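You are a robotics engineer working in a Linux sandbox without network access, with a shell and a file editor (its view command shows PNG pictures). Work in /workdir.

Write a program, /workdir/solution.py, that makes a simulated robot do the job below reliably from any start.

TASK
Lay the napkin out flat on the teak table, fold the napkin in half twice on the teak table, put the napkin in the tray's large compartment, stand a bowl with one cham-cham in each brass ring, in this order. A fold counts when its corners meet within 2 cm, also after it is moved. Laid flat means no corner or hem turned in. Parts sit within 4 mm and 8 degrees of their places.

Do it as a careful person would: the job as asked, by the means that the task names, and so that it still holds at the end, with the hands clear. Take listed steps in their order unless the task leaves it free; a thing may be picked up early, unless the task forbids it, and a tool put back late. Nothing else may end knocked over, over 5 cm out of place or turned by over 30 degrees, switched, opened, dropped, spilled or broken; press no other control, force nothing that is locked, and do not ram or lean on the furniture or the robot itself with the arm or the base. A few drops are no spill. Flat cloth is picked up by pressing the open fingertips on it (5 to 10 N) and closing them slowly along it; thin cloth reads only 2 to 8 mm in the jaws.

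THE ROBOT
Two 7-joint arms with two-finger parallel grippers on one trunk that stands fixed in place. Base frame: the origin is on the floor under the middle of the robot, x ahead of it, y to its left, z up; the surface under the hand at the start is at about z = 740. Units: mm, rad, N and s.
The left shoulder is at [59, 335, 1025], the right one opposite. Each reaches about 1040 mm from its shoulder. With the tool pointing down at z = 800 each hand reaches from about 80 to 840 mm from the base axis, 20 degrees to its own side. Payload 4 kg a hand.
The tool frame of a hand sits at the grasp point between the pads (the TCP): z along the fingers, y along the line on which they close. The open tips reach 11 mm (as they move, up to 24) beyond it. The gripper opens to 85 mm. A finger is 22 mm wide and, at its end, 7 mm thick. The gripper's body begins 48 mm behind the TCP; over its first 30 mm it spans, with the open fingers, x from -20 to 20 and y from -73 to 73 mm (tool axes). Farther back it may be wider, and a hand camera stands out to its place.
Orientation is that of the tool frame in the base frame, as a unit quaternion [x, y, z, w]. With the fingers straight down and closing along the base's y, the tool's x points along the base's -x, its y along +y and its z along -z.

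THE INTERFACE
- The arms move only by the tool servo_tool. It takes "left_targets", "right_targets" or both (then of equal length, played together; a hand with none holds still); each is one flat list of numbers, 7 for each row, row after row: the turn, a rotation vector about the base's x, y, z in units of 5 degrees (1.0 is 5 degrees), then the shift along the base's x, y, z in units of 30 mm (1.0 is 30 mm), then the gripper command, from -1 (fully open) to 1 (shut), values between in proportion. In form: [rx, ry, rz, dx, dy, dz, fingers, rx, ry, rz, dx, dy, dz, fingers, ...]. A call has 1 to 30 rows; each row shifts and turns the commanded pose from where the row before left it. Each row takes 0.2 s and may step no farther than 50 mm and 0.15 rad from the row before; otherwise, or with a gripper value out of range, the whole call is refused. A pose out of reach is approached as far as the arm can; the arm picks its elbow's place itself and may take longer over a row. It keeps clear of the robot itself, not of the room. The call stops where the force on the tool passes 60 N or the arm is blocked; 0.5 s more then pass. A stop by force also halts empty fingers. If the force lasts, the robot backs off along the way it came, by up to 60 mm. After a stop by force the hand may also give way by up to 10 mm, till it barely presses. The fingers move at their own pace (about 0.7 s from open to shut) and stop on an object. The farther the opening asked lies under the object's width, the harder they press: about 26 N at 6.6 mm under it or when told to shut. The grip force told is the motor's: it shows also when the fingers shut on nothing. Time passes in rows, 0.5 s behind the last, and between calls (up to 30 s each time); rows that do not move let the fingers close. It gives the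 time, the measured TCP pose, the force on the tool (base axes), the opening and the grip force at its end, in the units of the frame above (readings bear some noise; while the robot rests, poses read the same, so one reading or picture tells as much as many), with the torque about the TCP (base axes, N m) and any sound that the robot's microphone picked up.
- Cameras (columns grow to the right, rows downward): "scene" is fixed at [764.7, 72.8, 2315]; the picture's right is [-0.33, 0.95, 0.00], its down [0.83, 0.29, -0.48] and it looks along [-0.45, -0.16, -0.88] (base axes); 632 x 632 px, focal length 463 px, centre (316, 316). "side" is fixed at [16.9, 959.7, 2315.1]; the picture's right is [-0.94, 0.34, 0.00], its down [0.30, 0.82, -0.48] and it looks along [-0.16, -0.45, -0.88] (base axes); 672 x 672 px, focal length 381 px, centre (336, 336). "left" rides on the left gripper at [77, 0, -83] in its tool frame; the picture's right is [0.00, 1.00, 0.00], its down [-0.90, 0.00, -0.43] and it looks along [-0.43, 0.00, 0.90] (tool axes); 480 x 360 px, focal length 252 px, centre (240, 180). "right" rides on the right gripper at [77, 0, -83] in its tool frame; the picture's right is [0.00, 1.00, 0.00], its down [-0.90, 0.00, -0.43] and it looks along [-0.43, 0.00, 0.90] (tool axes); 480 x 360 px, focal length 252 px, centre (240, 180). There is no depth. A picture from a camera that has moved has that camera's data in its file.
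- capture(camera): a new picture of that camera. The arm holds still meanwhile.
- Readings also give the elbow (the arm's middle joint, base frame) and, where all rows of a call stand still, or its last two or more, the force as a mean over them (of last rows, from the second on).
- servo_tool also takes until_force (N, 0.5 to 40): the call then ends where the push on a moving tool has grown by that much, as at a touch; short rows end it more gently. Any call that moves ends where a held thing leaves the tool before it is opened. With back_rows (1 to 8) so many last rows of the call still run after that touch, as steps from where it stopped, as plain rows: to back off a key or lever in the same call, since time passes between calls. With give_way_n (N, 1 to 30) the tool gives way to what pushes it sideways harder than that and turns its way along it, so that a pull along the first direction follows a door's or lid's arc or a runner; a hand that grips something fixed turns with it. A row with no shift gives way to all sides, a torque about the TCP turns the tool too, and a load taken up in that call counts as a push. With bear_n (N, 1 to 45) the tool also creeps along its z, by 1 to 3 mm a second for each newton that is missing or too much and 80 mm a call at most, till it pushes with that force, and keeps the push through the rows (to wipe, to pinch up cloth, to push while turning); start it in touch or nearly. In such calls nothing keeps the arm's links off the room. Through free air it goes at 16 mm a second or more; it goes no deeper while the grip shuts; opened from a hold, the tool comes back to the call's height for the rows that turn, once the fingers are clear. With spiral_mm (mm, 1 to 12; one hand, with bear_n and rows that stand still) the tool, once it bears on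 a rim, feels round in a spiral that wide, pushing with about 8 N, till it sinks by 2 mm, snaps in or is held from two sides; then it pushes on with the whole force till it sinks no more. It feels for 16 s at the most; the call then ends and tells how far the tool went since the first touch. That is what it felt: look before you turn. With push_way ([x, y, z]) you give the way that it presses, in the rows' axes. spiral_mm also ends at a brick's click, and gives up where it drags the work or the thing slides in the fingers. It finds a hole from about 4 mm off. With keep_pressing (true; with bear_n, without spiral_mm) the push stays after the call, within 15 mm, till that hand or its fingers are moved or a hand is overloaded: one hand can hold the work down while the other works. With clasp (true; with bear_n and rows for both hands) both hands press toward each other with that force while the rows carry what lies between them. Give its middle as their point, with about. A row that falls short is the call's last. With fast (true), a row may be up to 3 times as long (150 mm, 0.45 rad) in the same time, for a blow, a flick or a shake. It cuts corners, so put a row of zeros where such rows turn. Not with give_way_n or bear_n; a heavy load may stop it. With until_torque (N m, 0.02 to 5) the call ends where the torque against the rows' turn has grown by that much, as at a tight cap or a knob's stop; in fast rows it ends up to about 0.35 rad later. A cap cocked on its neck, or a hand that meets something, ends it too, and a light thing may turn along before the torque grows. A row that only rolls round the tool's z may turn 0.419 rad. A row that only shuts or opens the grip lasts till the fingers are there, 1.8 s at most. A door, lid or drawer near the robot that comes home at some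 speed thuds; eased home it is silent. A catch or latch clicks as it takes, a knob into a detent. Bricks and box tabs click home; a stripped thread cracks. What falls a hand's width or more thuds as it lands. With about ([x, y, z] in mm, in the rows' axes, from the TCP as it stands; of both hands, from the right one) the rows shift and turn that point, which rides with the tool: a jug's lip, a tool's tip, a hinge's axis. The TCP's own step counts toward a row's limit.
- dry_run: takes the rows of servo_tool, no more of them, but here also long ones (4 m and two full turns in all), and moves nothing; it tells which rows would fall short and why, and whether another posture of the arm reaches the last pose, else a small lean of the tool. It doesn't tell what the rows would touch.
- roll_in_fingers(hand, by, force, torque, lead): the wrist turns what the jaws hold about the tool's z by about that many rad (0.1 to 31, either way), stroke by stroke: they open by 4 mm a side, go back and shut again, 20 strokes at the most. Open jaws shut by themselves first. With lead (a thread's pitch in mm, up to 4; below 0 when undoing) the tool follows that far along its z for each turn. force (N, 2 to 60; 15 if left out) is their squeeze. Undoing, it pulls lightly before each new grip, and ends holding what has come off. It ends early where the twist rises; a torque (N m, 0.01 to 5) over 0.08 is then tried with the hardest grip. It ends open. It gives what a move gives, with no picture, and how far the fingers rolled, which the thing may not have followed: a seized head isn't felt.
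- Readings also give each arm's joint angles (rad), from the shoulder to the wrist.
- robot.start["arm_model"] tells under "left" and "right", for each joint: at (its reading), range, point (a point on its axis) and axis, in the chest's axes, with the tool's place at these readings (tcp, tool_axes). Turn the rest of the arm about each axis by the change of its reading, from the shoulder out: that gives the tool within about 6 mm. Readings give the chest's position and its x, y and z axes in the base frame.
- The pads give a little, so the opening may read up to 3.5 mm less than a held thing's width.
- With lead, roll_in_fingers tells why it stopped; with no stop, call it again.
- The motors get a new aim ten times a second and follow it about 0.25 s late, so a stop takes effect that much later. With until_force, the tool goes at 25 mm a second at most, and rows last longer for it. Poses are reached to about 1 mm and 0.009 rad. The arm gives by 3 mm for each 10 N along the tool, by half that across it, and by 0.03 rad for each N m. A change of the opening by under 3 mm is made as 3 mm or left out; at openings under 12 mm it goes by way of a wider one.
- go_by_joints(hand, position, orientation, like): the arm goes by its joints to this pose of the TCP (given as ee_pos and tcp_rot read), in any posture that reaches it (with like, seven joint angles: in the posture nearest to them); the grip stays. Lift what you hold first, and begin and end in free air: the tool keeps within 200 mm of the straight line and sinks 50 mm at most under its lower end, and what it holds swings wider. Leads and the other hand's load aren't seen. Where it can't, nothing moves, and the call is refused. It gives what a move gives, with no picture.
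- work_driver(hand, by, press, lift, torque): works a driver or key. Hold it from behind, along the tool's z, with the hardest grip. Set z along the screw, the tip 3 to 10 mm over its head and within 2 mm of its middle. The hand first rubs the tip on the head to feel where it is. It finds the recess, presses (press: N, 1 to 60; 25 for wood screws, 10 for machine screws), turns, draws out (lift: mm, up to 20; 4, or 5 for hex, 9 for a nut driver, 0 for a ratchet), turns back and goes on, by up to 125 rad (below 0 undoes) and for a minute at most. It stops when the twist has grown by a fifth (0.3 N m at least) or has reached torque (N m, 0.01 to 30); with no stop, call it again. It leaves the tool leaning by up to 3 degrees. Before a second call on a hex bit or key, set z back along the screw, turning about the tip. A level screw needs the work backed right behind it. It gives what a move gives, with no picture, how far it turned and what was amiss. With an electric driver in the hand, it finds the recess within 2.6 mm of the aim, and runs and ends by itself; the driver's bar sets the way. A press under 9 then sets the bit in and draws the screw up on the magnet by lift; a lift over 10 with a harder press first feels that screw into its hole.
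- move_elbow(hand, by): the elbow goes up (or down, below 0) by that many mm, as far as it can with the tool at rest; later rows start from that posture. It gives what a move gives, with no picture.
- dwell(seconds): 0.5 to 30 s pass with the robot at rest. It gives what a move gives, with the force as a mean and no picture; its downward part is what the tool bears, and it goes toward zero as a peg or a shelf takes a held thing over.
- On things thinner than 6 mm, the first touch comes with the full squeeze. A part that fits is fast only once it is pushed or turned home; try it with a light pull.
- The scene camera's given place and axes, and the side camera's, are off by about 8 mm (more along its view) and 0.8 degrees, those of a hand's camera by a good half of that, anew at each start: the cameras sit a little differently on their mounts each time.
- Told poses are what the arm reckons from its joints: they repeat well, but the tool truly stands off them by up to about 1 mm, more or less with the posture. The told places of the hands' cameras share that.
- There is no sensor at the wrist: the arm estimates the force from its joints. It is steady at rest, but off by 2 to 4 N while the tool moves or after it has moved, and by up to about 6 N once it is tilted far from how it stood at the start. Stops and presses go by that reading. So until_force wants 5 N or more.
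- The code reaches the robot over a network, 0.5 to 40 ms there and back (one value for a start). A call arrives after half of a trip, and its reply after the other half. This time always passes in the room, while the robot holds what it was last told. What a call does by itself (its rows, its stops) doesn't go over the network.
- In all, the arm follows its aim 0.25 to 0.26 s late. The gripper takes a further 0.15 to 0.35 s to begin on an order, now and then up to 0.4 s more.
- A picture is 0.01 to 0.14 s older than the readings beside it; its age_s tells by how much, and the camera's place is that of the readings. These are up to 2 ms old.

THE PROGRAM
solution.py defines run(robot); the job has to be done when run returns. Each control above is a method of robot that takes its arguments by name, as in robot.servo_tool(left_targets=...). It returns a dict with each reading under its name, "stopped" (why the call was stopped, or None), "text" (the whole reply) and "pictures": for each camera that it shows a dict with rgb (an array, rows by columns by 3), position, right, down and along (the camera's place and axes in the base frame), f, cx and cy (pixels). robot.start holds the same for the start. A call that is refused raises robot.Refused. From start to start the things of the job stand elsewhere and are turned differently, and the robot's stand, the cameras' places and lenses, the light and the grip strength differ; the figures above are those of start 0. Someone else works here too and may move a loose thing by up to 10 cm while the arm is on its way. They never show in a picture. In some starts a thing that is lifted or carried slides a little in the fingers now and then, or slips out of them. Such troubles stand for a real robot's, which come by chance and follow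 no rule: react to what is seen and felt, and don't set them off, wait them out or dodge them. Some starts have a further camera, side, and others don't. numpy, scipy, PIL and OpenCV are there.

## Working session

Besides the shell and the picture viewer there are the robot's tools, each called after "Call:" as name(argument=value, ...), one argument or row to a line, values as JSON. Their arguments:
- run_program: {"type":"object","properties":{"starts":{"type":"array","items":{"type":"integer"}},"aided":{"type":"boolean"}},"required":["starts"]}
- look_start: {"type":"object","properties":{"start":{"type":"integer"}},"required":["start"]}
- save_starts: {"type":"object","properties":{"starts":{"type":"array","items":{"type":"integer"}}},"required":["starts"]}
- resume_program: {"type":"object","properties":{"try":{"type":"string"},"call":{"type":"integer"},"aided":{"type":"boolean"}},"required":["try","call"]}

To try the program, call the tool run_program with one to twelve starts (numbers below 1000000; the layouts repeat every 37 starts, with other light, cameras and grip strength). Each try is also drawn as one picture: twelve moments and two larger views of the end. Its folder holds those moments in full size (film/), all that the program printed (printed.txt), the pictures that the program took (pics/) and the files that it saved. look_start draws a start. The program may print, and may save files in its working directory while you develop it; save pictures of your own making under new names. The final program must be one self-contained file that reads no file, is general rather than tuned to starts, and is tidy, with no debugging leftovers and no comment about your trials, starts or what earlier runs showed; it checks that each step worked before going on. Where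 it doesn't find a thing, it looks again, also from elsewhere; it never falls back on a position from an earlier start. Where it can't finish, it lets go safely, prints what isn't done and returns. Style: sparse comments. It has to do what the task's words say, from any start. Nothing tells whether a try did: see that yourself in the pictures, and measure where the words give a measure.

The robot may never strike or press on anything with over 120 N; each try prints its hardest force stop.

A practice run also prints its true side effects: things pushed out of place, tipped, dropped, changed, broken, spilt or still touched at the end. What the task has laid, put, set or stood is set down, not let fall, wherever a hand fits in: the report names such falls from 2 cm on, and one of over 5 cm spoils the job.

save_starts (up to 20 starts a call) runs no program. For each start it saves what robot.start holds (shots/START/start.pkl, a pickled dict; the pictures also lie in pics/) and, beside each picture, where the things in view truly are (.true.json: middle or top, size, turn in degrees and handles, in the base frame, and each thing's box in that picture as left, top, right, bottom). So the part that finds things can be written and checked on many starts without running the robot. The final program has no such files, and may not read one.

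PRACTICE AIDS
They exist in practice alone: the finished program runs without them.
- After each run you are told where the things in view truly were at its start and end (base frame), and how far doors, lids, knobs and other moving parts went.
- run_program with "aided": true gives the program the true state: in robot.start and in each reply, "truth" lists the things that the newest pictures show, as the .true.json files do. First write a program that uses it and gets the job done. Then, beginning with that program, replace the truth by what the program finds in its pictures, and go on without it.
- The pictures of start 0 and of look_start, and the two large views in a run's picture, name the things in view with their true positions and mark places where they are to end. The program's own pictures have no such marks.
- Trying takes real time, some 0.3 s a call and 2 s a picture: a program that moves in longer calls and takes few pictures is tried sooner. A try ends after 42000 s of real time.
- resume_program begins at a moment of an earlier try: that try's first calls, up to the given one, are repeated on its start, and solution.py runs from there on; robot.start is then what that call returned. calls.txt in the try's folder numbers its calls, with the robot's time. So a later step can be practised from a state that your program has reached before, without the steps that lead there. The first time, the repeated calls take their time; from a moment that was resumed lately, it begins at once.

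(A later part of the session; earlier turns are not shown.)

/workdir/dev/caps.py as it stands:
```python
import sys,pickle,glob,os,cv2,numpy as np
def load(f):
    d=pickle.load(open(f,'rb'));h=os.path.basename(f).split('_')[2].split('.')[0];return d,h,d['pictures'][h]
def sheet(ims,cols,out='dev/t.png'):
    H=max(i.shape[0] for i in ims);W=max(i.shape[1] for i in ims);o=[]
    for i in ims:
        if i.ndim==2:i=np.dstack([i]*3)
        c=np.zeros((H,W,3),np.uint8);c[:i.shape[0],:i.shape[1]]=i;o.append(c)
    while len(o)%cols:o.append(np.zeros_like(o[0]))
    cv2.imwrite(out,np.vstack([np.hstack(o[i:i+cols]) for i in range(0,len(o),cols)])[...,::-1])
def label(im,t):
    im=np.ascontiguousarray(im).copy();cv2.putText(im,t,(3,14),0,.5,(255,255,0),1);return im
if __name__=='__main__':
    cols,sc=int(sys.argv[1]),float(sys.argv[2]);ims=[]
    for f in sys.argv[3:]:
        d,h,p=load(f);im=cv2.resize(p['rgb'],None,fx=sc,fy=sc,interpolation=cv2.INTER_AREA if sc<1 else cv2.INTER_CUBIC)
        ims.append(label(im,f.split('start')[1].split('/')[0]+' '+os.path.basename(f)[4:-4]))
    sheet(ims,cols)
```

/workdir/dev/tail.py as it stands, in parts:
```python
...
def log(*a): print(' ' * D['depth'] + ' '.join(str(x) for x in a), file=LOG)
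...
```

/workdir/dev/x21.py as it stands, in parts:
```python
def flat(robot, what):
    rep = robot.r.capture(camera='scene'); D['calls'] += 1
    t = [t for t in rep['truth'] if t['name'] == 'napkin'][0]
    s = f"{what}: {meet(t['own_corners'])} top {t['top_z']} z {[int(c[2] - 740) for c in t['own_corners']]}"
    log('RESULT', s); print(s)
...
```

```bash
cd /workdir; for r in runs/071_*; do echo "== $r $(tail -1 $r/log.txt)"; grep -E 'RESULT [0-9]|GRIP|skip' $r/log.txt | sed 's/  */ /g; s/\. / /g; s/\.\]/]/g; s/RESULT//; s/\[ /[/g' | cut -c1-120; done
```

```text
== runs/071_start630 real 2146
 GRIP left [466.1 -4.4 749.2 176.1 44.9 -3.1 46 ] -108 200
  0:base max 111 u [123 102 97 113] v [127 144 175 65] z [1 4 1 5] w [1.9, 85.1]
  1:brush60 max 128 u [123 97 86 124] v [125 148 180 59] z [1 3 1 10] w [1.9, 85.1]
  2:roll40 max 134 u [133 102 92 104] v [128 156 186 52] z [1 4 1 3] w [1.9, 85.1]
  3:lateral-15 max 130 u [134 103 99 86] v [109 141 173 44] z [1 6 1 2] w [1.9, 85.1]
  4:pitch54 max 131 u [118 72 49 106] v [128 164 193 76] z [1 3 2 9] w [1.9, 85.1]
  5:pitch30 max 146 u [126 87 66 120] v [122 155 184 48] z [1 10 2 11] w [1.9, 85.1]
  6:base max 139 u [122 83 64 124] v [126 159 189 64] z [1 7 1 9] w [1.9, 85.1]
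== runs/071_start633 real 1807
 GRIP left [368.6 -68.2 749.2 178.7 45 -1 46 ] -142 200
  0:base max 26 u [165 166 152 158] v [91 99 112 86] z [4 1 1 1] w [2.0, 85.3]
  1:lateral-15 max 44 u [166 165 154 126] v [83 94 103 101] z [4 1 1 1] w [2.0, 85.3]
  2:roll40 max 35 u [155 158 150 123] v [122 129 134 130] z [7 1 3 1] w [2.0, 85.3]
  3:brush60 max 40 u [155 155 144 117] v [103 113 119 112] z [4 1 1 1] w [2.0, 85.3]
  4:pitch30 max 41 u [171 171 161 132] v [83 91 96 96] z [5 1 1 1] w [2.0, 85.3]
  5:pitch54 max 36 u [149 141 125 128] v [111 130 139 129] z [3 4 4 1] w [2.0, 85.3]
  6:base max 26 u [161 157 145 145] v [96 109 117 108] z [3 1 1 1] w [2.0, 85.3]
== runs/071_start634 real 2399
 GRIP left [422.5 -58.6 749.2 178.8 45 -0.9 46 ] -90 200
  0:base max 36 u [130 126 135 131] v [126 136 131 100] z [2 1 1 1] w [2.5, 85.1]
  1:pitch30 max 31 u [134 135 136 129] v [106 103 98 76] z [4 1 1 1] w [2.5, 85.1]
  2:brush60 max 25 u [124 126 134 127] v [112 120 113 95] z [3 1 1 1] w [2.5, 85.1]
  3:roll40 max 18 u [139 139 152 144] v [112 128 120 110] z [4 2 4 1] w [2.5, 85.1]
  4:lateral-15 max 25 u [130 129 142 129] v [116 131 121 105] z [4 1 1 1] w [2.5, 85.1]
  5:pitch54 max 22 u [116 108 123 113] v [133 148 140 126] z [3 1 3 1] w [2.5, 85.1]
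  6:base max 27 u [134 132 146 137] v [113 129 117 103] z [4 1 3 1] w [2.5, 85.1]
== runs/071_start637 real 2257
 GRIP left [364.9 -108 749.2 182.4 45 1.9 46 ] -142 200
  0:base max 22 u [149 145 151 149] v [114 131 111 109] z [2 2 2 1] w [2.1, 85.2]
  1:roll40 max 24 u [148 160 167 167] v [109 129 118 107] z [4 1 2 1] w [2.1, 85.2]
  2:brush60 max 26 u [139 151 152 149] v [102 125 114 108] z [4 1 2 1] w [2.1, 85.2]
  3:pitch30 max 26 u [150 163 161 158] v [86 108 100 95] z [4 3 2 1] w [1.5, 85.2]
  4:pitch54 max 26 u [127 136 136 132] v [114 138 131 130] z [4 2 2 1] w [1.5, 85.2]
== runs/071_start639 real 1548
== runs/071_start642 real 1734
 GRIP left [561.1 282.7 749.2 182.4 45 1.9 46 ] -142 200
  0:base max 19 u [139 135 128 131] v [126 142 141 130] z [7 3 1 1] w [2.0, 85.3]
  1:lateral-15 max 26 u [150 143 135 136] v [115 133 135 126] z [5 3 1 1] w [2.0, 85.3]
  2:pitch54 max 29 u [128 118 106 110] v [140 157 157 148] z [6 4 1 1] w [2.0, 85.3]
  3:pitch30 max 23 u [158 153 144 144] v [104 122 122 113] z [5 2 1 1] w [2.0, 85.3]
  4:brush60 max 27 u [147 138 129 129] v [118 138 138 131] z [4 2 1 1] w [2.0, 85.3]
  5:roll40 max 22 u [153 147 142 142] v [125 143 143 136] z [5 2 1 1] w [2.0, 85.3]
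  6:base max 29 u [143 133 124 125] v [119 141 141 134] z [5 3 1 1] w [2.0, 85.3]
== runs/071_start643 real 1355
 GRIP left [426.9 -63.3 749.2 181.9 45 1.5 46 ] -108 200
 GRIP left [416.4 -63.5 749.2 181.8 45 1.4 46 ] -108 200
== runs/071_start646 real 1631
 GRIP left [463.1 -17.9 749.2 177.5 45 -2 46 ] -90 200
  0:base max 32 u [169 167 152 157] v [79 103 106 84] z [2 2 1 1] w [1.9, 85.1]
  1:roll40 max 28 u [164 162 151 155] v [98 121 123 108] z [2 4 2 1] w [1.9, 85.1]
  2:lateral-15 max 43 u [169 167 152 151] v [66 97 105 86] z [1 2 1 1] w [1.9, 85.1]
  3:pitch54 max 41 u [156 152 129 134] v [100 122 131 113] z [1 3 1 1] w [1.9, 85.1]
  4:pitch30 max 52 u [171 179 159 156] v [33 61 84 64] z [1 1 1 1] w [1.9, 85.1]
  5:brush60 max 42 u [167 171 155 150] v [59 85 98 75] z [1 1 1 1] w [1.9, 85.1]
  6:base max 39 u [174 174 156 155] v [71 95 105 84] z [2 1 1 1] w [1.9, 85.1]
== runs/071_start648 real 1604
== runs/071_start651 real 1333
== runs/071_start653 real 2204
 GRIP left [343.3 46.1 749.2 178 45 -1.6 46 ] -142 200
  0:base max 25 u [163 155 147 142] v [95 109 114 99] z [4 1 1 1] w [2.0, 84.8]
  1:lateral-15 max 44 u [172 160 149 143] v [68 95 105 98] z [8 2 2 1] w [2.0, 84.8]
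  2:roll40 max 32 u [166 155 150 148] v [105 126 132 116] z [4 2 1 1] w [2.0, 84.8]
  3:brush60 max 41 u [172 158 148 143] v [79 103 112 100] z [1 1 1 1] w [2.0, 84.8]
  4:pitch30 max 37 u [181 169 163 156] v [59 83 91 80] z [3 3 1 1] w [2.0, 84.8]
  5:pitch54 max 49 u [160 145 130 121] v [97 118 129 125] z [4 1 1 1] w [2.0, 84.8]
  6:base max 42 u [171 157 147 140] v [79 102 111 107] z [6 2 1 1] w [2.0, 84.8]
== runs/071_start657 real 2212
 GRIP left [467.1 -4.7 749.2 177.5 45 -2 46 ] -108 200
  0:base max 21 u [157 149 141 139] v [113 116 120 103] z [1 1 1 1] w [2.4, 85.3]
  1:roll40 max 30 u [158 149 145 136] v [114 121 125 96] z [1 1 1 2] w [2.4, 85.3]
  2:brush60 max 21 u [163 155 148 142] v [101 108 113 98] z [1 1 1 1] w [2.4, 85.3]
  3:pitch30 max 22 u [173 166 161 154] v [86 93 99 78] z [1 2 1 1] w [1.9, 85.3]
  4:pitch54 max 17 u [145 138 131 130] v [127 130 135 119] z [1 1 1 1] w [2.4, 85.3]
  5:lateral-15 max 26 u [166 155 150 145] v [95 110 116 102] z [1 4 2 1] w [2.4, 85.3]
  6:base max 29 u [161 149 142 140] v [107 123 129 115] z [1 4 2 1] w [2.4, 85.3]
```

```bash
cd /workdir; cat dev/sum.py | head -20; python3 dev/sum.py 'runs/071_*'
```

```text
import sys,glob,re
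for r in sorted(sum([glob.glob(a) for a in sys.argv[1:]],[])):
    L=open(r+'/log.txt').read().split('\n');o=[];act='';c=''
    for l in L:
        m=re.match(r' ?> (pull_apart|spread|toss|fold_first|fold_second|stow|scrape|unfold)\b.*?(-?\d*)$',l)
        if m and not l.startswith('  '): act=m[1].replace('fold_','')[:6]+(m[2] if m[1]=='spread' else '')
        if 'TROUBLE' in l and not act.endswith('!'): act+='!'
        m=re.search(r'= cloth .*area ([\d.]+) \w+ flat (\w+) rect \[ *([\d.]+) +([\d.]+)',l)
        if m: c=m
        m=re.search(r'= TRUE \[\[.*\]\] ([\d.]+) ([\d.]+) meet (.*)',l)
        if m:
            q=eval(m[3]);s=f'{act} {m[1]}'
            if act[:5]=='first': s+=f' {sorted(q)[:2]} r{float(c[3]):.0f}x{float(c[4]):.0f} a{c[1]}'
            elif act[:4] in('seco','stow'): s+=f' max{max(q)} r{float(c[3]):.0f}x{float(c[4]):.0f}'
            elif c[2]=='True': s+='F'
            if act: o.append(s)
    print(r[5:],' | '.join(o).replace(', ',','),[l for l in L if l.startswith('real') or 'Error' in l])
071_start630 pull_a 0.34 | spread-90 0.88 | spread0 0.98F | first 0.5 [9,15] r164x321 a0.523 | second 0.25 max139 r156x212 | second 0.25 max139 r156x211 | toss 0.37 | pull_a 0.45 | spread0 0.48 | toss 0.34 ['real 2146']
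071_start633 pull_a 0.39 | spread0 0.99F | first 0.51 [7,13] r164x320 a0.523 | second 0.28 max27 r162x176 | second 0.27 max25 r163x176 | second 0.27 max22 r163x174 | second 0.27 max19 r161x173 | stow 0.27 max24 r163x172 | stow 0.27 max23 r163x173 | stow 0.27 max21 r162x172 | stow 0.27 max14 r160x171 ['real 1807']
071_start634 pull_a 0.33 | spread0! 0.32 | pull_a 0.39 | spread0 0.87 | spread-90 0.9 | spread0 0.98 | spread 0.98F | first 0.5 [8,16] r162x319 a0.520 | second 0.26 max27 r164x164 | second 0.25 max28 r156x168 | second 0.25 max30 r162x163 | second 0.25 max32 r162x163 | stow 0.32 max109 r230x258 ['real 2399']
071_start637 pull_a 0.34 | spread0 0.93 | pull_a 0.91 | spread0 0.98F | first 0.51 [6,13] r165x324 a0.527 | second! 0.26 max26 r160x167 | second! 0.26 max24 r161x165 | stow 0.26 max36 r166x167 | stow 0.26 max35 r166x168 | stow 0.26 max28 r162x170 | stow 0.26 max23 r160x166 | stow 0.26 max23 r161x166 | toss 0.33 | toss 0.35 | pull_a 0.36 | spread90 0.53 ['real 2257']
071_start639 pull_a 0.37 | spread0 0.89 | spread90 0.74 | spread0 0.85 | spread90 0.82 | spread0 0.99 | spread0 0.99 ['real 1548']
071_start642 pull_a 0.46 | spread0 0.97F | first 0.5 [6,13] r164x321 a0.520 | second 0.27 max28 r161x175 | second 0.27 max26 r163x174 | second 0.27 max22 r162x172 | second 0.27 max21 r160x171 | stow 0.27 max25 r162x167 | stow 0.26 max15 r163x168 | stow 0.26 max14 r161x168 | stow 0.26 max22 r158x167 ['real 1734']
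071_start643 pull_a 0.36 | spread0 0.97F | first 0.5 [8,13] r162x323 a0.524 | second! 0.47 max319 r174x318 | second! 0.45 max313 r186x312 | second! 0.45 max313 r187x312 | toss 0.42 | pull_a 0.45 | spread90 0.4 | toss 0.38 ['real 1355']
071_start646 pull_a 0.31 | spread0 0.97F | first 0.5 [6,14] r164x323 a0.528 | second 0.28 max39 r169x180 | second 0.27 max28 r169x174 | second 0.27 max26 r168x176 | second 0.28 max24 r167x176 | stow 0.27 max30 r171x176 | stow 0.28 max30 r172x175 | stow 0.27 max26 r166x175 | stow 0.26 max31 r160x175 ['real 1631']
071_start648 pull_a 0.3 | spread0 0.9 | spread-90 0.82 | spread0 1.0 | spread 1.0 | spread 0.99 | spread-90 0.98 ['real 1604']
071_start651 pull_a 0.35 | spread0 0.89 | spread-90 0.93 | pull_a 0.87 | spread0 0.97 | spread0 0.95 | spread-90 0.94 ['real 1333']
071_start653 pull_a 0.32 | spread-90 0.91 | spread0 0.99F | first 0.5 [1,8] r166x318 a0.523 | second 0.28 max38 r162x182 | second 0.27 max26 r160x177 | second 0.27 max24 r159x176 | second 0.27 max22 r158x176 | stow 0.28 max44 r165x187 | stow 0.28 max44 r166x187 | toss 0.24 | pull_a 0.24 | pull_a 0.25 | toss 0.43 ['real 2204']
071_start657 pull_a 0.3 | spread-90 0.88 | spread0 0.99F | first 0.51 [8,12] r164x324 a0.526 | second 0.28 max27 r166x177 | second 0.27 max21 r162x175 | second 0.27 max17 r162x172 | second 0.26 max14 r161x170 | stow 0.26 max13 r162x171 | stow 0.26 max13 r161x171 | toss 0.25 | pull_a 0.26 | pull_a 0.27 | toss 0.37 ['real 2212']
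```

```bash
cd /workdir; cat > dev/t24.py <<'EOF'
import sys,glob,re,numpy as np
np.set_printoptions(precision=0,suppress=True,linewidth=200)
n=np.linalg.norm
for r in sorted(sum([glob.glob(a) for a in sys.argv[1:]],[])):
    L=open(r+'/log.txt').read().split('\n');last=None;flat=None;acts=[]
    for l in L:
        m=re.match(r' ?> (spread|toss)\b.*?(-?\d*)$',l)
        if m: acts.append(m[2] or m[1][0])
        if re.match(r' ?> fold_first',l): flat=last
        m=re.search(r'= TRUE (\[\[.*\]\]) ([\d.]+) ([\d.]+) meet',l)
        if m:
            last=np.array(eval(m[1]),float)
            if flat is not None:
                c=flat[:,:2]-flat[:,:2].mean(0);o=[int(np.argmax(c@d)) for d in((1,1),(-1,1),(-1,-1),(1,-1))]
                A,B,C,D=flat[o,:2];a,b,c,d=last[o,:2];v=(b-c)/n(b-c);u=np.array([v[1],-v[0]])
                print(r[5:].replace('_start','/'),o,'flat far %.0f near %.0f L %.0f R %.0f diag %+.0f'%(n(A-D),n(B-C),n(A-B),n(C-D),n(A-C)-n(B-D)),'| strip T %.0f U %.0f'%(n(a-d),n(b-c)),'A-B',np.array([(a-b)@u,(a-b)@v]),'D-C',np.array([(d-c)@u,-(d-c)@v]),','.join(acts));flat=None
EOF
python3 dev/t24.py 'runs/058_*' 'runs/065_*' 'runs/066_*' 'runs/071_*'
```

```text
058/557 [3, 0, 1, 2] flat far 311 near 312 L 309 R 310 diag -3 | strip T 312 U 312 A-B [15. -4.] D-C [8. 3.] 0,-90,0,0,-90
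058/558 [1, 2, 3, 0] flat far 307 near 314 L 314 R 302 diag -13 | strip T 311 U 318 A-B [ 2. -8.] D-C [5. 1.] 0
058/562 [1, 2, 3, 0] flat far 304 near 315 L 313 R 314 diag -18 | strip T 311 U 318 A-B [  3. -13.] D-C [4. 6.] 0
058/564 [2, 3, 0, 1] flat far 308 near 310 L 298 R 317 diag +14 | strip T 312 U 313 A-B [5. 5.] D-C [ 2. -6.] -90,0
058/566 [1, 2, 3, 0] flat far 306 near 315 L 311 R 312 diag -17 | strip T 312 U 317 A-B [  3. -10.] D-C [8. 5.] 0
058/567 [2, 3, 0, 1] flat far 307 near 314 L 308 R 314 diag +16 | strip T 312 U 316 A-B [7. 7.] D-C [  4. -11.] -90,0,0
058/580 [0, 1, 2, 3] flat far 306 near 314 L 314 R 312 diag +9 | strip T 316 U 317 A-B [3. 4.] D-C [ 8. -4.] 0,0,90,0
058/582 [1, 2, 3, 0] flat far 306 near 311 L 310 R 315 diag -17 | strip T 312 U 315 A-B [  5. -12.] D-C [3. 9.] 0
058/584 [1, 2, 3, 0] flat far 306 near 312 L 311 R 314 diag -13 | strip T 313 U 313 A-B [ 2. -7.] D-C [4. 7.] 0
058/585 [1, 2, 3, 0] flat far 304 near 314 L 312 R 305 diag -18 | strip T 312 U 318 A-B [ 1. -9.] D-C [10.  2.] 0
065/593 [3, 0, 1, 2] flat far 302 near 314 L 310 R 317 diag -15 | strip T 305 U 317 A-B [ -1. -14.] D-C [4. 2.] -90,0,-90,0,s
065/596 [1, 2, 3, 0] flat far 308 near 309 L 301 R 314 diag -7 | strip T 312 U 312 A-B [ 10. -11.] D-C [ 3. 11.] 0
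065/598 [1, 2, 3, 0] flat far 306 near 315 L 312 R 317 diag -13 | strip T 311 U 319 A-B [  3. -13.] D-C [3. 5.] 0,s
065/601 [2, 3, 0, 1] flat far 306 near 316 L 312 R 314 diag +13 | strip T 312 U 317 A-B [5. 5.] D-C [  2. -11.] -90,0,s
065/605 [1, 2, 3, 0] flat far 305 near 315 L 315 R 306 diag -17 | strip T 311 U 317 A-B [  4. -10.] D-C [6. 4.] 0
065/609 [3, 0, 1, 2] flat far 297 near 315 L 313 R 311 diag +7 | strip T 304 U 316 A-B [ 3. -6.] D-C [-2. -6.] -90,-90,0
065/612 [2, 3, 0, 1] flat far 304 near 317 L 309 R 313 diag +1 | strip T 308 U 320 A-B [-1. -3.] D-C [ 2. -9.] 0,-90,0,s,s
065/614 [2, 3, 0, 1] flat far 308 near 316 L 310 R 312 diag +10 | strip T 313 U 319 A-B [2. 3.] D-C [ 1. -9.] -90,0
065/615 [1, 2, 3, 0] flat far 307 near 312 L 311 R 314 diag -16 | strip T 312 U 317 A-B [  1. -10.] D-C [5. 5.] 0
065/618 [3, 0, 1, 2] flat far 305 near 316 L 314 R 310 diag -1 | strip T 308 U 319 A-B [  8. -10.] D-C [ 0. -1.] 90,90,0
065/622 [1, 2, 3, 0] flat far 305 near 313 L 311 R 313 diag -16 | strip T 311 U 316 A-B [  1. -10.] D-C [6. 5.] 0
066/622 [1, 2, 3, 0] flat far 312 near 312 L 316 R 312 diag -8 | strip T 310 U 318 A-B [  5. -10.] D-C [5. 2.] 
071/630 [2, 3, 0, 1] flat far 303 near 310 L 304 R 314 diag +20 | strip T 308 U 314 A-B [6. 7.] D-C [  6. -13.] -90,0
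071/633 [1, 2, 3, 0] flat far 307 near 313 L 307 R 310 diag -8 | strip T 312 U 316 A-B [ 9. -9.] D-C [5. 5.] 0
071/634 [2, 3, 0, 1] flat far 303 near 315 L 303 R 313 diag +15 | strip T 301 U 318 A-B [ 8. -1.] D-C [ -3. -16.] 0,0,-90,0,s
071/637 [1, 2, 3, 0] flat far 310 near 315 L 304 R 315 diag -10 | strip T 312 U 319 A-B [  6. -11.] D-C [3. 5.] 0,0
071/642 [1, 2, 3, 0] flat far 302 near 314 L 312 R 313 diag -15 | strip T 309 U 318 A-B [  5. -12.] D-C [4. 4.] 0
071/643 [1, 2, 3, 0] flat far 308 near 312 L 314 R 305 diag -17 | strip T 311 U 317 A-B [  6. -11.] D-C [6. 5.] 0
071/646 [1, 2, 3, 0] flat far 304 near 311 L 313 R 315 diag -6 | strip T 309 U 316 A-B [  8. -12.] D-C [3. 5.] 0
071/653 [2, 3, 0, 1] flat far 305 near 314 L 300 R 313 diag +3 | strip T 309 U 316 A-B [1. 0.] D-C [ 4. -7.] -90,0
071/657 [2, 3, 0, 1] flat far 304 near 315 L 313 R 312 diag +17 | strip T 311 U 318 A-B [6. 5.] D-C [  2. -12.] -90,0
```

```bash
cd /workdir; for r in runs/071_start{630,633,634,637,642,646,653,657}; do echo "== $r $(grep ORDER $r/log.txt)"; grep -E 'HANG' $r/log.txt | sed 's/  */ /g; s/\. / /g; s/\.\]/]/g; s/HANG//; s/\[ /[/g' | cut -c1-120 | grep -E 'base|pitch'; done; grep -h RESULT runs/065_*/log.txt | head -20 | cut -c1-150
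```

```text
== runs/071_start630 ORDER [2, 3, 0, 1]
  0:base lean [2.9 -0.9] side [4 -16 -31 41] normal [4 6 -11 -36] z [-194 -193 -215 -180]
  4:pitch54 lean [-8.6 2.8] side [-8 -52 -79 27] normal [13 20 -2 -34] z [-192 -186 -204 -167]
  5:pitch30 lean [14.3 -4.6] side [27 -20 -47 57] normal [18 14 9 -31] z [-190 -196 -216 -166]
  6:base lean [2.9 -0.9] side [4 -46 -70 39] normal [17 14 6 -32] z [-191 -191 -209 -174]
== runs/071_start633 ORDER [1, 2, 3, 0]
  0:base lean [1.8 -2.4] side [44 36 21 28] normal [40 30 15 -0] z [-193 -204 -205 -205]
  4:pitch30 lean [9.2 -11.8] side [55 50 41 30] normal [34 32 31 16] z [-189 -198 -199 -198]
  5:pitch54 lean [11.8 20.6] side [7 -11 -19 -13] normal [51 41 32 18] z [-197 -206 -207 -207]
  6:base lean [1.8 -2.4] side [52 41 27 31] normal [42 41 35 26] z [-191 -199 -201 -203]
== runs/071_start634 ORDER [2, 3, 0, 1]
  0:base lean [3 0] side [5 -2 5 19] normal [-13 -11 -29 -28] z [-195 -201 -206 -193]
  1:pitch30 lean [15 0] side [27 22 32 37] normal [1 0 -15 -11] z [-193 -198 -203 -188]
  5:pitch54 lean [-9 0] side [-6 -17 -4 1] normal [-5 -3 -14 -17] z [-193 -198 -205 -194]
  6:base lean [3 0] side [19 2 20 21] normal [-1 1 -7 -10] z [-193 -200 -204 -193]
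== runs/071_start637 ORDER [1, 2, 3, 0]
  0:base lean [6.6 1.3] side [25 12 28 30] normal [38 45 18 14] z [-194 -204 -207 -209]
  3:pitch30 lean [9.2 -11.8] side [38 36 41 40] normal [37 44 33 25] z [-180 -201 -202 -202]
  4:pitch54 lean [22.8 29.3] side [9 -1 10 10] normal [45 50 44 34] z [-181 -202 -204 -208]
== runs/071_start642 ORDER [1, 2, 3, 0]
  0:base lean [9.7 3.8] side [7 -8 -8 -3] normal [39 35 21 17] z [-196 -208 -207 -206]
  2:pitch54 lean [8.6 18.2] side [-5 -25 -23 -20] normal [48 38 25 24] z [-195 -204 -204 -205]
  3:pitch30 lean [10.8 -10.6] side [30 17 14 21] normal [46 41 29 26] z [-193 -205 -205 -205]
  6:base lean [9.7 3.8] side [11 -7 -7 -4] normal [43 35 24 25] z [-196 -206 -206 -205]
== runs/071_start646 ORDER [1, 2, 3, 0]
  0:base lean [3 0] side [43 19 13 25] normal [32 25 21 3] z [-190 -207 -203 -201]
  3:pitch54 lean [-9 0] side [26 13 -5 8] normal [30 33 27 17] z [-195 -207 -202 -201]
  4:pitch30 lean [15 0] side [61 58 41 48] normal [21 30 33 11] z [-182 -196 -192 -192]
  6:base lean [3 0] side [56 44 29 36] normal [35 43 34 19] z [-186 -199 -198 -196]
== runs/071_start653 ORDER [2, 3, 0, 1]
  0:base lean [1.8 -2.4] side [21 9 3 12] normal [16 2 -9 -10] z [-199 -205 -206 -198]
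  4:pitch30 lean [9.2 -11.8] side [72 46 38 42] normal [43 40 28 25] z [-183 -193 -199 -190]
  5:pitch54 lean [-5.5 7.1] side [12 -9 -17 -19] normal [37 21 3 -2] z [-199 -203 -204 -198]
  6:base lean [1.8 -2.4] side [43 20 13 11] normal [42 30 12 9] z [-192 -199 -203 -196]
== runs/071_start657 ORDER [2, 3, 0, 1]
  0:base lean [2.9 -0.9] side [15 10 0 12] normal [6 3 -12 -13] z [-207 -205 -207 -194]
  3:pitch30 lean [14.3 -4.6] side [54 41 34 41] normal [40 35 28 23] z [-193 -197 -201 -188]
  4:pitch54 lean [-8.6 2.8] side [-3 -12 -19 -9] normal [38 33 24 23] z [-203 -201 -204 -195]
  6:base lean [2.9 -0.9] side [31 13 5 14] normal [37 30 20 18] z [-199 -203 -206 -196]
 RESULT hang [[45, -140, -261], [-5, 124, -277], [-15, 106, 7], [-14, -108, -17]] [2.4, 2.1]
 RESULT hang [[-15, -119, -16], [20, -150, -261], [14, 158, -259], [-12, 112, -16]] [2.1, 2.4]
 RESULT hang [[-15, -106, -13], [31, -122, -259], [-13, 141, -237], [11, 100, -30]] [2.1, 2.1]
 RESULT hang [[-17, 115, -13], [-17, -121, -14], [13, -161, -257], [-3, 119, -253]] [2.4, 2.1]
 RESULT hang [[-18, 116, -13], [-16, -118, -15], [18, -161, -261], [6, 126, -246]] [2.4, 2.1]
 RESULT chang [[6, 26, -211], [9, 14, -209], [18, 4, -205], [22, 29, -196]] [2.1, 84.7]
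 RESULT hang [[51, -144, -259], [10, 135, -260], [-12, 117, -14], [-13, -118, -16]] [2.4, 2.0]
 RESULT chang [[9, 12, -206], [0, 44, -195], [-10, 32, -200], [4, 16, -203]] [2.0, 85.1]
 RESULT hang [[45, -150, -257], [12, 136, -249], [-13, 126, -10], [-13, -119, -16]] [1.9, 2.5]
 RESULT hang [[31, -159, -263], [5, 137, -252], [-17, 120, -12], [-13, -117, -15]] [1.9, 2.5]
 RESULT chang [[8, 2, -207], [17, 32, -195], [3, 33, -208], [3, 11, -209]] [1.9, 85.2]
 RESULT hang [[39, -122, -227], [13, 76, -255], [-20, 100, -6], [-8, -122, -19]] [2.1, 2.1]
 RESULT hang [[-21, -122, -1], [17, -74, -295], [-6, 168, -244], [-11, 132, -12]] [2.1, 1.6]
 RESULT hang [[-17, -122, -14], [6, -114, -251], [-2, 162, -253], [-14, 122, -14]] [2.1, 2.1]
 RESULT chang [[-28, 36, -216], [0, 4, -199], [39, 36, -200], [-5, 38, -206]] [85.1, 1.2]
 RESULT hang [[50, -148, -249], [13, 123, -258], [-15, 123, -12], [-10, -118, -14]] [2.2, 2.2]
 RESULT chang [[23, 20, -204], [33, 40, -192], [30, 41, -203], [19, 32, -203]] [85.0, 2.2]
 RESULT hang [[25, -26, -231], [-21, 54, -261], [-10, 104, -11], [-6, -100, -8]] [2.3, 2.3]
 RESULT hang [[-14, -108, -12], [15, -116, -258], [-29, 128, -238], [-13, 96, -16]] [2.1, 2.1]
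 RESULT hang [[-17, 116, -12], [-14, -118, -16], [30, -140, -257], [6, 140, -259]] [2.1, 2.1]
```

```bash
cd /workdir; cat dev/f2.py; python3 dev/f2.py 6 260 'fold_second|smooth|stow' 'runs/071_start63[034]' 'runs/071_start64[36]'
```

```text
import sys,glob,pickle,cv2,numpy as np
sys.path.insert(0,'/workdir/dev')
from caps import sheet,label
# f2.py cols size what runs... : crops round the napkin after the step named what (regex)
import re
cols,size,what=int(sys.argv[1]),int(sys.argv[2]),sys.argv[3];ims=[]
for r in sorted(sum([glob.glob(a) for a in sys.argv[4:]],[])):
    for f in sorted(glob.glob(r+'/cloth_*.pkl')):
        d=pickle.load(open(f,'rb'))
        if not re.search(what,d['after']): continue
        im=d['rgb'].astype('f');im=np.ascontiguousarray((255*np.clip(im/np.percentile(im,99),0,1)**.9).astype('u1'))
        lo,hi=d['outline'].min(0),d['outline'].max(0);c=(lo+hi)/2-d['origin'];h=max(135,(hi-lo).max()/2+12);k=size/(2*h)
        im=cv2.warpAffine(im,np.array([[k,0,size/2-k*c[1]],[0,k,size/2-k*c[0]]]),(size,size),flags=cv2.INTER_CUBIC)
        px=lambda p:tuple(int(round(v)) for v in ((np.array(p[:2])-d['origin']-c)*k+size/2)[::-1])
        m=''
        if d['truth']:
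            q=np.array(d['truth'][0]['own_corners'])
            for i,p in enumerate(q): cv2.circle(im,px(p),3,[(255,0,0),(0,200,0),(0,0,255),(255,0,255)][i],-1)
            m=' %d'%max(np.linalg.norm(a-b) for a in q for b in q)
        ims.append(label(im,f.split('/')[1].replace('_start','/')+' '+d['after'][-12:]+m))
sheet(ims,cols)
```

```bash
cd /workdir; ls -la dev/t.png
```

```text
-rw-r--r-- 1 agent agent 2984719 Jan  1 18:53 dev/t.png
```

View /workdir/dev/t.png

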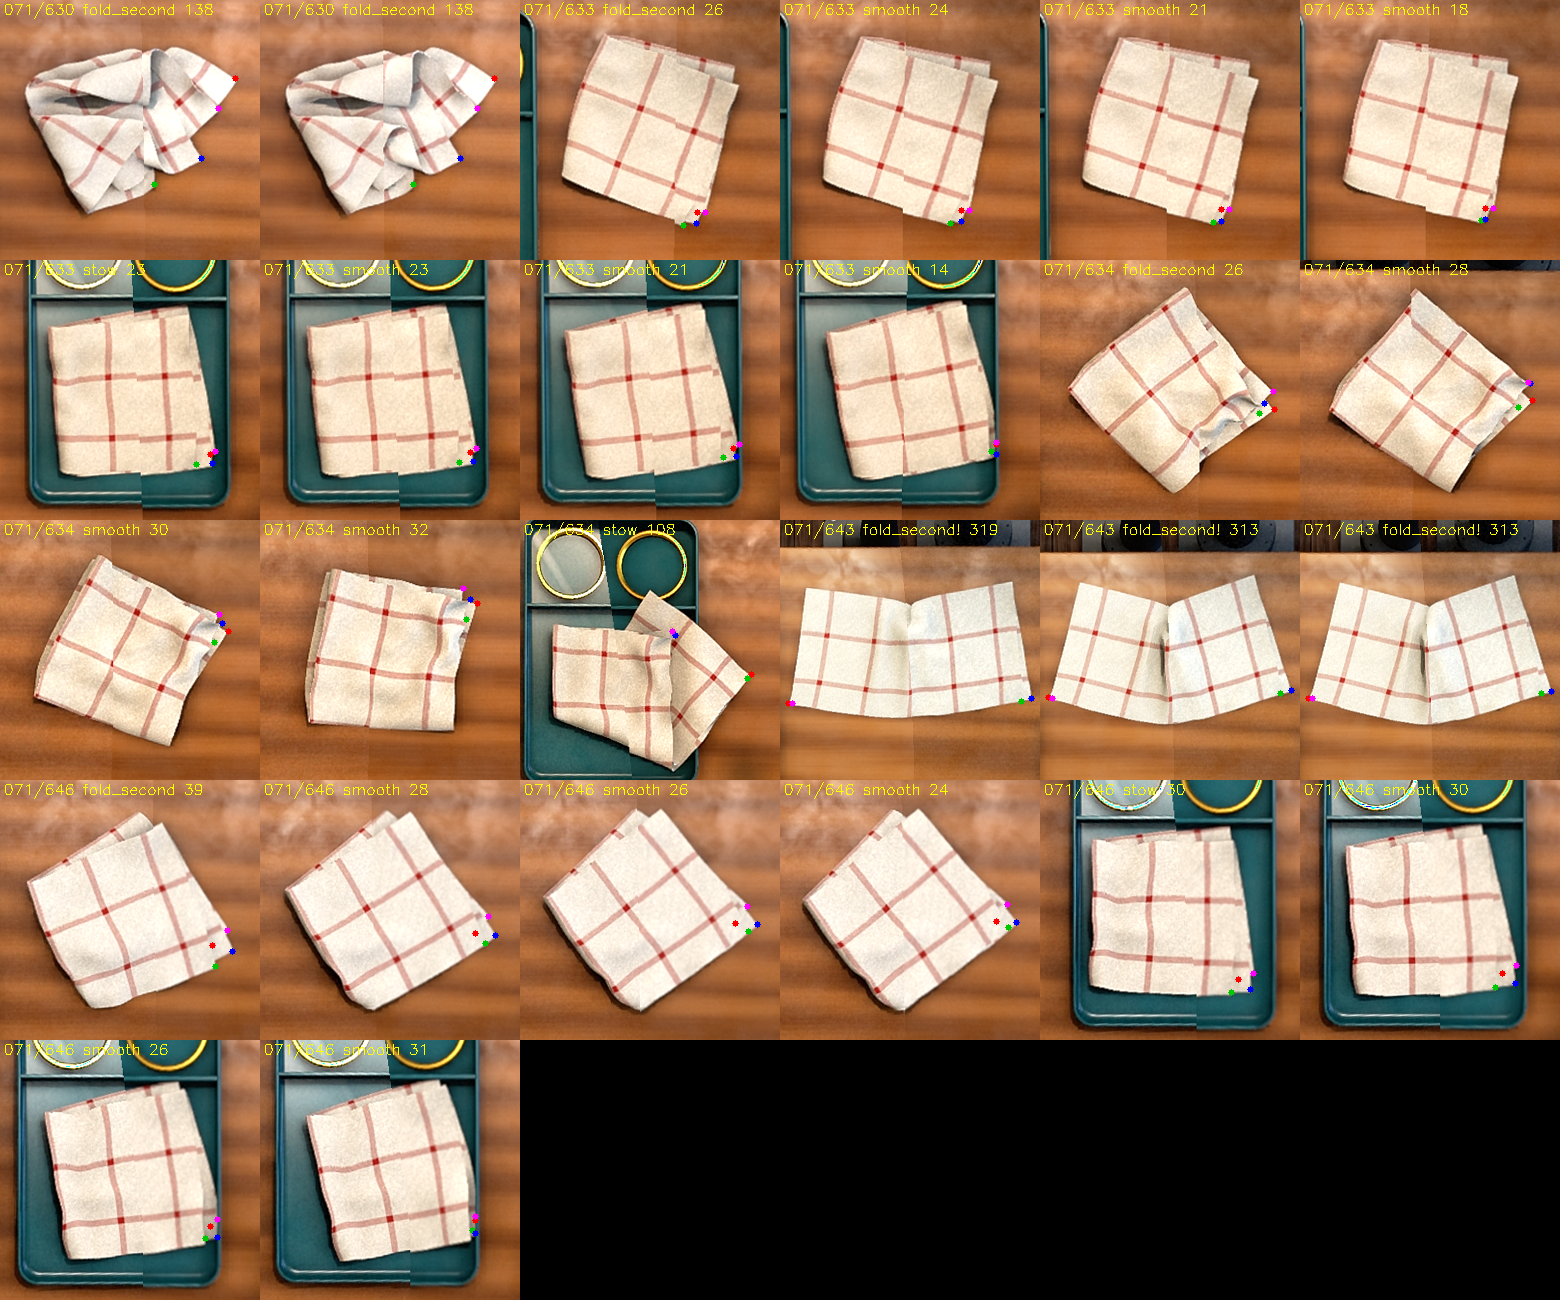

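```bash
cd /workdir; cat > dev/t25.py <<'EOF'
import sys,glob,re,numpy as np
np.set_printoptions(precision=0,suppress=True,linewidth=200)
n=np.linalg.norm
for r in sorted(sum([glob.glob(a) for a in sys.argv[1:]],[])):
    L=open(r+'/log.txt').read().split('\n');last=None;o=None;act='';w=''
    for l in L:
        m=re.match(r' ?> (fold_first|fold_second|stow|smooth|spread|toss|pull_apart)\b',l)
        if m:
            act=m[1]
            if act=='fold_first' and last is not None: c=last[:,:2]-last[:,:2].mean(0);o=[int(np.argmax(c@d)) for d in((1,1),(-1,1),(-1,-1),(1,-1))]
            w=[]
        if 'servo' in l and act=='fold_second': w.append(re.findall(r' w([\d.]+)/',l))
        m=re.search(r"= cloth \[ *([-\d.]+) +([-\d.]+)",l)
        if m: cen=np.array([float(m[1]),float(m[2])])
        m=re.search(r'= TRUE (\[\[.*\]\]) ([\d.]+) ([\d.]+) meet',l)
        if m:
            last=np.array(eval(m[1]),float)
            if o and act in('fold_second','stow','smooth'):
                K=last[o];mid=K[1:3,:2].mean(0);d=(mid-cen)/n(mid-cen);R=lambda a:np.array([[np.cos(a),-np.sin(a)],[np.sin(a),np.cos(a)]])
                mx=max(n(a-b) for a in K for b in K)
                print(r[5:].replace('_start','/'),o[0],act[-6:],'max %.0f'%mx,*(['u',(K[:,:2]-mid)@(R(-np.pi/4)@d),'v',(K[:,:2]-mid)@(R(np.pi/4)@d)] if mx<70 else []),w[-2:-1] if act=='fold_second' else '')
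EOF
python3 dev/t25.py 'runs/047_*' 'runs/048_*' 'runs/065_*' | sed 's/\. / /g; s/\.\]/]/g; s/  */ /g'
```

```text
047/485 1 second max 150 [['24.0', '23.6']]
047/486 1 second max 28 u [ 16 10 -10 4] v [-15 5 -5 -8] [['24.4', '23.8']]
047/486 1 stow max 28 u [ 16 10 -10 5] v [-17 5 -5 -3] 
047/495 1 second max 100 [['24.4', '24.0']]
047/496 1 second max 15 u [ 2 1 -1 8] v [ -8 1 -1 -12] [['23.6', '24.4']]
047/496 1 stow max 14 u [-1 1 -1 8] v [-12 0 -0 -11] 
047/499 2 second max 112 [['23.6', '24.0']]
048/522 1 second max 24 u [ 5 1 -1 4] v [-21 3 -3 -17] [['24.4', '23.7']]
048/522 1 stow max 29 u [ 7 1 -1 2] v [-27 1 -1 -10] 
048/528 2 second max 39 u [ 8 -4 4 9] v [-16 2 -2 -36] [['23.9', '24.4']]
048/528 2 stow max 29 u [11 -4 4 7] v [-24 1 -1 -18] 
048/539 2 second max 66 u [ 20 14 -14 11] v [-20 -18 18 -43] [['23.5', '23.5']]
048/544 3 second max 71 [['24.0', '23.6']]
065/593 3 second max 35 u [ 8 1 -1 2] v [-12 6 -6 -29] [['77.7', '84.7']]
065/593 3 stow max 31 u [-1 0 -0 4] v [-26 3 -3 -20] 
065/596 1 second max 20 u [ 6 -2 2 8] v [ -4 5 -5 -13] [['24.0', '85.1']]
065/596 1 stow max 16 u [ 2 -3 3 7] v [-2 4 -4 -9] 
065/598 1 second max 26 u [11 5 -5 -1] v [-21 1 -1 -12] [['23.9', '85.2']]
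065/598 1 stow max 17 u [ 5 5 -5 -0] v [-14 0 -0 -9] 
065/601 2 second max 89 [['85.1', '24.4']]
065/601 2 stow max 188 
065/605 1 second max 19 u [ 8 5 -5 -3] v [-14 -0 0 -9] [['85.0', '24.1']]
065/605 1 stow max 15 u [ 5 5 -5 -3] v [-9 -1 1 -6] 
065/609 3 second max 58 u [ 1 -2 2 -18] v [ 1 8 -8 -48] [['23.9', '85.1']]
065/609 3 stow max 16 u [-3 -1 1 -4] v [ -2 4 -4 -12] 
065/612 2 second max 27 u [-7 4 -4 -5] v [-15 -3 3 -24] [['23.7', '85.1']]
065/612 2 stow max 27 u [ 3 5 -5 -8] v [-22 -3 3 -14] 
065/614 2 second max 22 u [ 8 2 -2 -6] v [ -6 0 -0 -20] [['84.8', '24.4']]
065/614 2 stow max 17 u [ 8 2 -2 -9] v [-6 -0 0 -5] 
065/615 1 second max 15 u [ 6 3 -3 -2] v [-12 3 -3 -9] [['84.7', '23.9']]
065/615 1 stow max 39 u [10 2 -2 -2] v [-36 2 -2 -15] 
065/615 1 stow max 39 u [10 2 -2 -2] v [-36 2 -2 -15] 
065/615 1 stow max 39 u [10 2 -2 -2] v [-36 2 -2 -15] 
065/618 3 second max 39 u [ 4 -1 1 -4] v [ -9 6 -6 -33] [['24.0', '85.1']]
065/618 3 stow max 24 u [ 4 -1 1 -3] v [-22 1 -1 -7] 
065/622 1 second max 32 u [ 13 11 -11 2] v [-21 -1 1 -9] [['23.5', '85.1']]
065/622 1 stow max 33 u [10 9 -9 -0] v [-25 -1 1 -8] 
```

```bash
cd /workdir; for s in 643 630 634 642; do echo == $s; awk '/> fold_second/{p=1} /HANG|TROUBLE|look_at_napkin/{if(p)print; p=0} p' runs/071_start$s/log.txt | grep -vE 'cap_|> fold_sec' | sed 's/  */ /g' | cut -c1-150 | head -34 | grep -E 'servo|TROUB|= |GRIP' | sed 's/ r \[.*//' ; done
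```

```text
== 643
 GRIP left [426.9 -63.3 749.2 181.9 45. 1.5 46. ] -108 200
 #53 servo 91.2 l [411.8 -64. 855.6] F[ 0.1 -1. 2.2] w45.2/0.0
 = [426.8 -60.8 749.2 181.9 45. 1.5 46. ]
 #55 servo 93.0 l [411.6 -61.4 789.3] F[0.7 0.7 2.6] w45.2/0.0 
 #56 servo 94.5 l [411.4 -61.5 764. ] F[-0.9 -0.3 7.4] w45.6/0.4 
 #57 servo 103.9 l [409.9 -62.1 765.9] F[-0.6 -0.7 8.9] w0.0/8.2 
 #58 servo 105.0 l [409.7 -60.6 770.8] F[ 0.2 -1.1 1.3] w0.0/7.6 stopped in row 2 (left hand): the held thing left the tool; the commanded pose is now
 TROUBLE the fingers do not hold the cloth
 GRIP left [416.4 -63.5 749.2 181.8 45. 1.4 46. ] -108 200
 #64 servo 117.5 l [400.7 -64.3 855.5] F[-0.3 0.4 2.5] w46.0/0.1
 = [416.4 -63.5 749.2 181.8 45. 1.4 46. ]
 #66 servo 118.8 l [400.8 -63.1 790. ] F[ 0.5 -0.8 2.4] w46.0/0.1 
 #67 servo 120.3 l [401.5 -64.3 763.8] F[ 0.4 -0.7 6.1] w46.0/0.7 
 #68 servo 129.1 l [400.6 -64.1 765.5] F[0.5 0.1 8.6] w0.0/12.4 
 #69 servo 130.0 l [399.4 -64.1 769.9] F[-0.4 -0.5 1.9] w0.0/11.3 
 TROUBLE the fingers do not hold the cloth
== 630
 GRIP left [466.1 -4.4 749.2 176.1 44.9 -3.1 46. ] -108 200
 #69 servo 135.2 l [451.5 -3.7 856.1] F[-0.9 -0.5 -0.8] w46.0/0.0
 = [466.3 -1.2 749.2 176.1 44.9 -3.1 46. ]
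 #71 servo 136.5 l [450.6 -0.4 790.3] F[-1.4 -1.4 -1.6] w46.0/0.0 
 #72 servo 138.1 l [451.7 0. 764.5] F[-1.2 -1. 3.2] w46.4/0.1 
 #73 servo 146.7 l [451. 0.2 766.4] F[-2.3 -1.5 7.4] w7.2/6.2 
 #74 servo 147.8 l [451. 0.2 766.4] F[-2.4 -1.5 7.5] w7.2/5.6 
 #75 servo 148.9 l [451. 0.2 766.4] F[-1.9 -1.7 5.7] w6.8/5.9 
 #76 servo 150.0 l [451. 0.3 766.5] F[-1.4 -2.1 3.7] w6.8/5.4 
 #77 servo 151.5 l [449.6 0.4 771.5] F[-0.5 -1. 1.2] w1.9/36.0 
 #78 servo 152.4 l [449.1 -0.2 788.2] F[-0.1 -0.9 -1. ] w1.9/36.1 
 #79 servo 159.0 l [624.7 253.8 997.2] F[ 1.1 -1. -0.8] w1.9/35.7 
== 634
 GRIP left [422.5 -58.6 749.2 178.8 45. -0.9 46. ] -90 200
 #145 servo 274.8 l [406.9 -59.2 855.6] F[-2.8 -1.4 0.4] w47.3/0.2
 = [422.6 -54.3 749.2 178.8 45. -0.9 46. ]
 #147 servo 276.8 l [407.3 -53.7 789.8] F[-2.5 -2.7 0.2] w47.3/0.0 
 #148 servo 278.8 l [407.7 -54.5 764.2] F[-3.5 -3. 6.7] w45.6/0.0 
 #149 servo 283.2 l [405.9 -54.6 765.6] F[-3.7 -2.6 4.8] w2.5/27.5 
 #150 servo 284.1 l [405.4 -54. 771.2] F[-2.8 -1.7 0.4] w2.5/27.3 
 #151 servo 285.0 l [405.8 -53.8 788.5] F[-3.5 -1.4 0.5] w2.5/27.5 
 #152 servo 291.6 l [474.3 215.6 996.5] F[-0.6 -0.9 -0.5] w2.5/27.2 
== 642
 GRIP left [561.1 282.7 749.2 182.4 45. 1.9 46. ] -142 200
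 #52 servo 102.1 l [545.2 282.9 855.2] F[-1.6 -0.7 2.5] w46.4/0.1
 = [560.9 286.1 749.2 182.4 45. 1.9 46. ]
 #54 servo 103.5 l [545.9 285. 790.4] F[-0.7 0. 1.5] w46.4/0.0 
 #55 servo 105.0 l [546.3 285.6 764.2] F[-3.3 0.3 5.5] w46.4/0.6 
 #56 servo 113.4 l [545.4 285.2 766. ] F[-0.9 -0.1 8.9] w5.2/4.7 
 #57 servo 114.6 l [545.4 285.2 766. ] F[-0.8 -0.1 8.5] w5.2/4.3 
 #58 servo 115.7 l [545.4 285.2 766. ] F[-0.7 0. 7.1] w5.2/4.5 
 #59 servo 116.8 l [545.3 285.1 766.1] F[-0.2 -0.6 5.1] w4.9/4.1 
 #60 servo 118.3 l [544.4 285.3 770.3] F[-1. 0.3 -0.6] w2.0/37.9 
 #61 servo 119.2 l [544.5 285.6 787.3] F[-0.6 -0.8 -1. ] w2.0/37.8 
 #62 servo 125.1 l [766.7 417.7 997.5] F[-0.6 0.2 -1.2] w2.0/37.6 
```

```bash
cd /workdir; python3 dev/f2.py 7 220 'spread|pull' 'runs/071_start639' 'runs/071_start648' 'runs/071_start651'; for s in 639 648 651; do grep '= cloth' runs/071_start$s/log.txt | tail -4 | sed 's/  */ /g; s/= cloth//; s/quad.*\]\] \[(/[(/' | cut -c1-260; echo; done
```

```text
 [432.4 -71.4] area 0.886 True flat False rect [295.5 317.2] [([282, -197], 0.78, 0.14), ([417, -219], 0.39, 0.28), ([517, -242], 0.69, 0.41), ([538, -228], 0.26, 0.01), ([607, 42], 0.98, 0.8), ([296, 88], 0.88, 0.8)]
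 [452.7 -75.7] area 0.856 True flat False rect [286.2 313.7] [([303, -217], 0.96, 0.85), ([593, -210], 0.76, -0.07), ([574, 69], 0.58, 0.3), ([335, 94], 0.97, 0.82)]
 [460.9 -58.9] area 1.026 True flat False rect [314. 323.] [([304, -213], 0.88, 0.83), ([616, -216], 0.97, 0.72), ([615, 84], 0.66, 0.77), ([301, 98], 0.95, 0.84)]
 [459.6 -67.8] area 1.030 True flat False rect [315.8 321.9] [([300, -220], 0.94, 0.87), ([611, -228], 0.94, 0.71), ([616, 73], 0.63, 0.76), ([304, 93], 0.92, 0.82)]

 [ 537.2 -100.2] area 1.030 True flat False rect [319.6 322. ] [([381, -262], 0.96, 0.85), ([673, -252], 0.4, 0.24), ([697, -230], 0.49, 0.35), ([691, 62], 0.91, 0.71), ([386, 61], 0.91, 0.85)]
 [541.7 -96.6] area 1.033 True flat False rect [320.1 321. ] [([388, -260], 0.92, 0.85), ([681, -248], 0.41, 0.23), ([704, -227], 0.54, 0.36), ([693, 68], 0.94, 0.78), ([386, 61], 0.9, 0.81)]
 [540.1 -97.2] area 1.031 True flat False rect [320.4 320.8] [([386, -262], 0.98, 0.85), ([677, -249], 0.41, 0.28), ([700, -227], 0.48, 0.38), ([691, 67], 0.97, 0.8), ([383, 57], 0.86, 0.85)]
 [ 546.2 -113.7] area 1.021 True flat False rect [318.3 322.7] [([403, -274], 0.88, 0.82), ([718, -262], 0.87, 0.77), ([684, 47], 0.75, 0.42), ([390, 41], 0.84, 0.84)]

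 [ 614. -153.1] area 0.909 True flat False rect [294.9 317.2] [([457, -292], 0.98, 0.85), ([751, -303], 0.81, 0.76), ([774, -10], 0.56, 0.13), ([488, 2], 0.82, 0.53)]
 [ 618.7 -134.9] area 1.012 True flat False rect [314.4 320.5] [([472, -298], 0.88, 0.83), ([782, -273], 0.82, 0.74), ([766, 35], 0.87, 0.78), ([470, 12], 0.99, 0.53)]
 [ 620.3 -146.7] area 0.995 True flat False rect [317.4 319. ] [([471, -308], 0.97, 0.88), ([784, -284], 0.86, 0.74), ([758, 27], 0.92, 0.79), ([475, 6], 0.97, 0.83)]
 [ 639.8 -155.5] area 0.985 True flat False rect [320.5 320.8] [([508, -320], 0.87, 0.87), ([824, -285], 0.86, 0.65), ([787, -54], 0.42, 0.5), ([780, -22], 0.83, 0.21), ([475, -7], 0.94, 0.86)]
```

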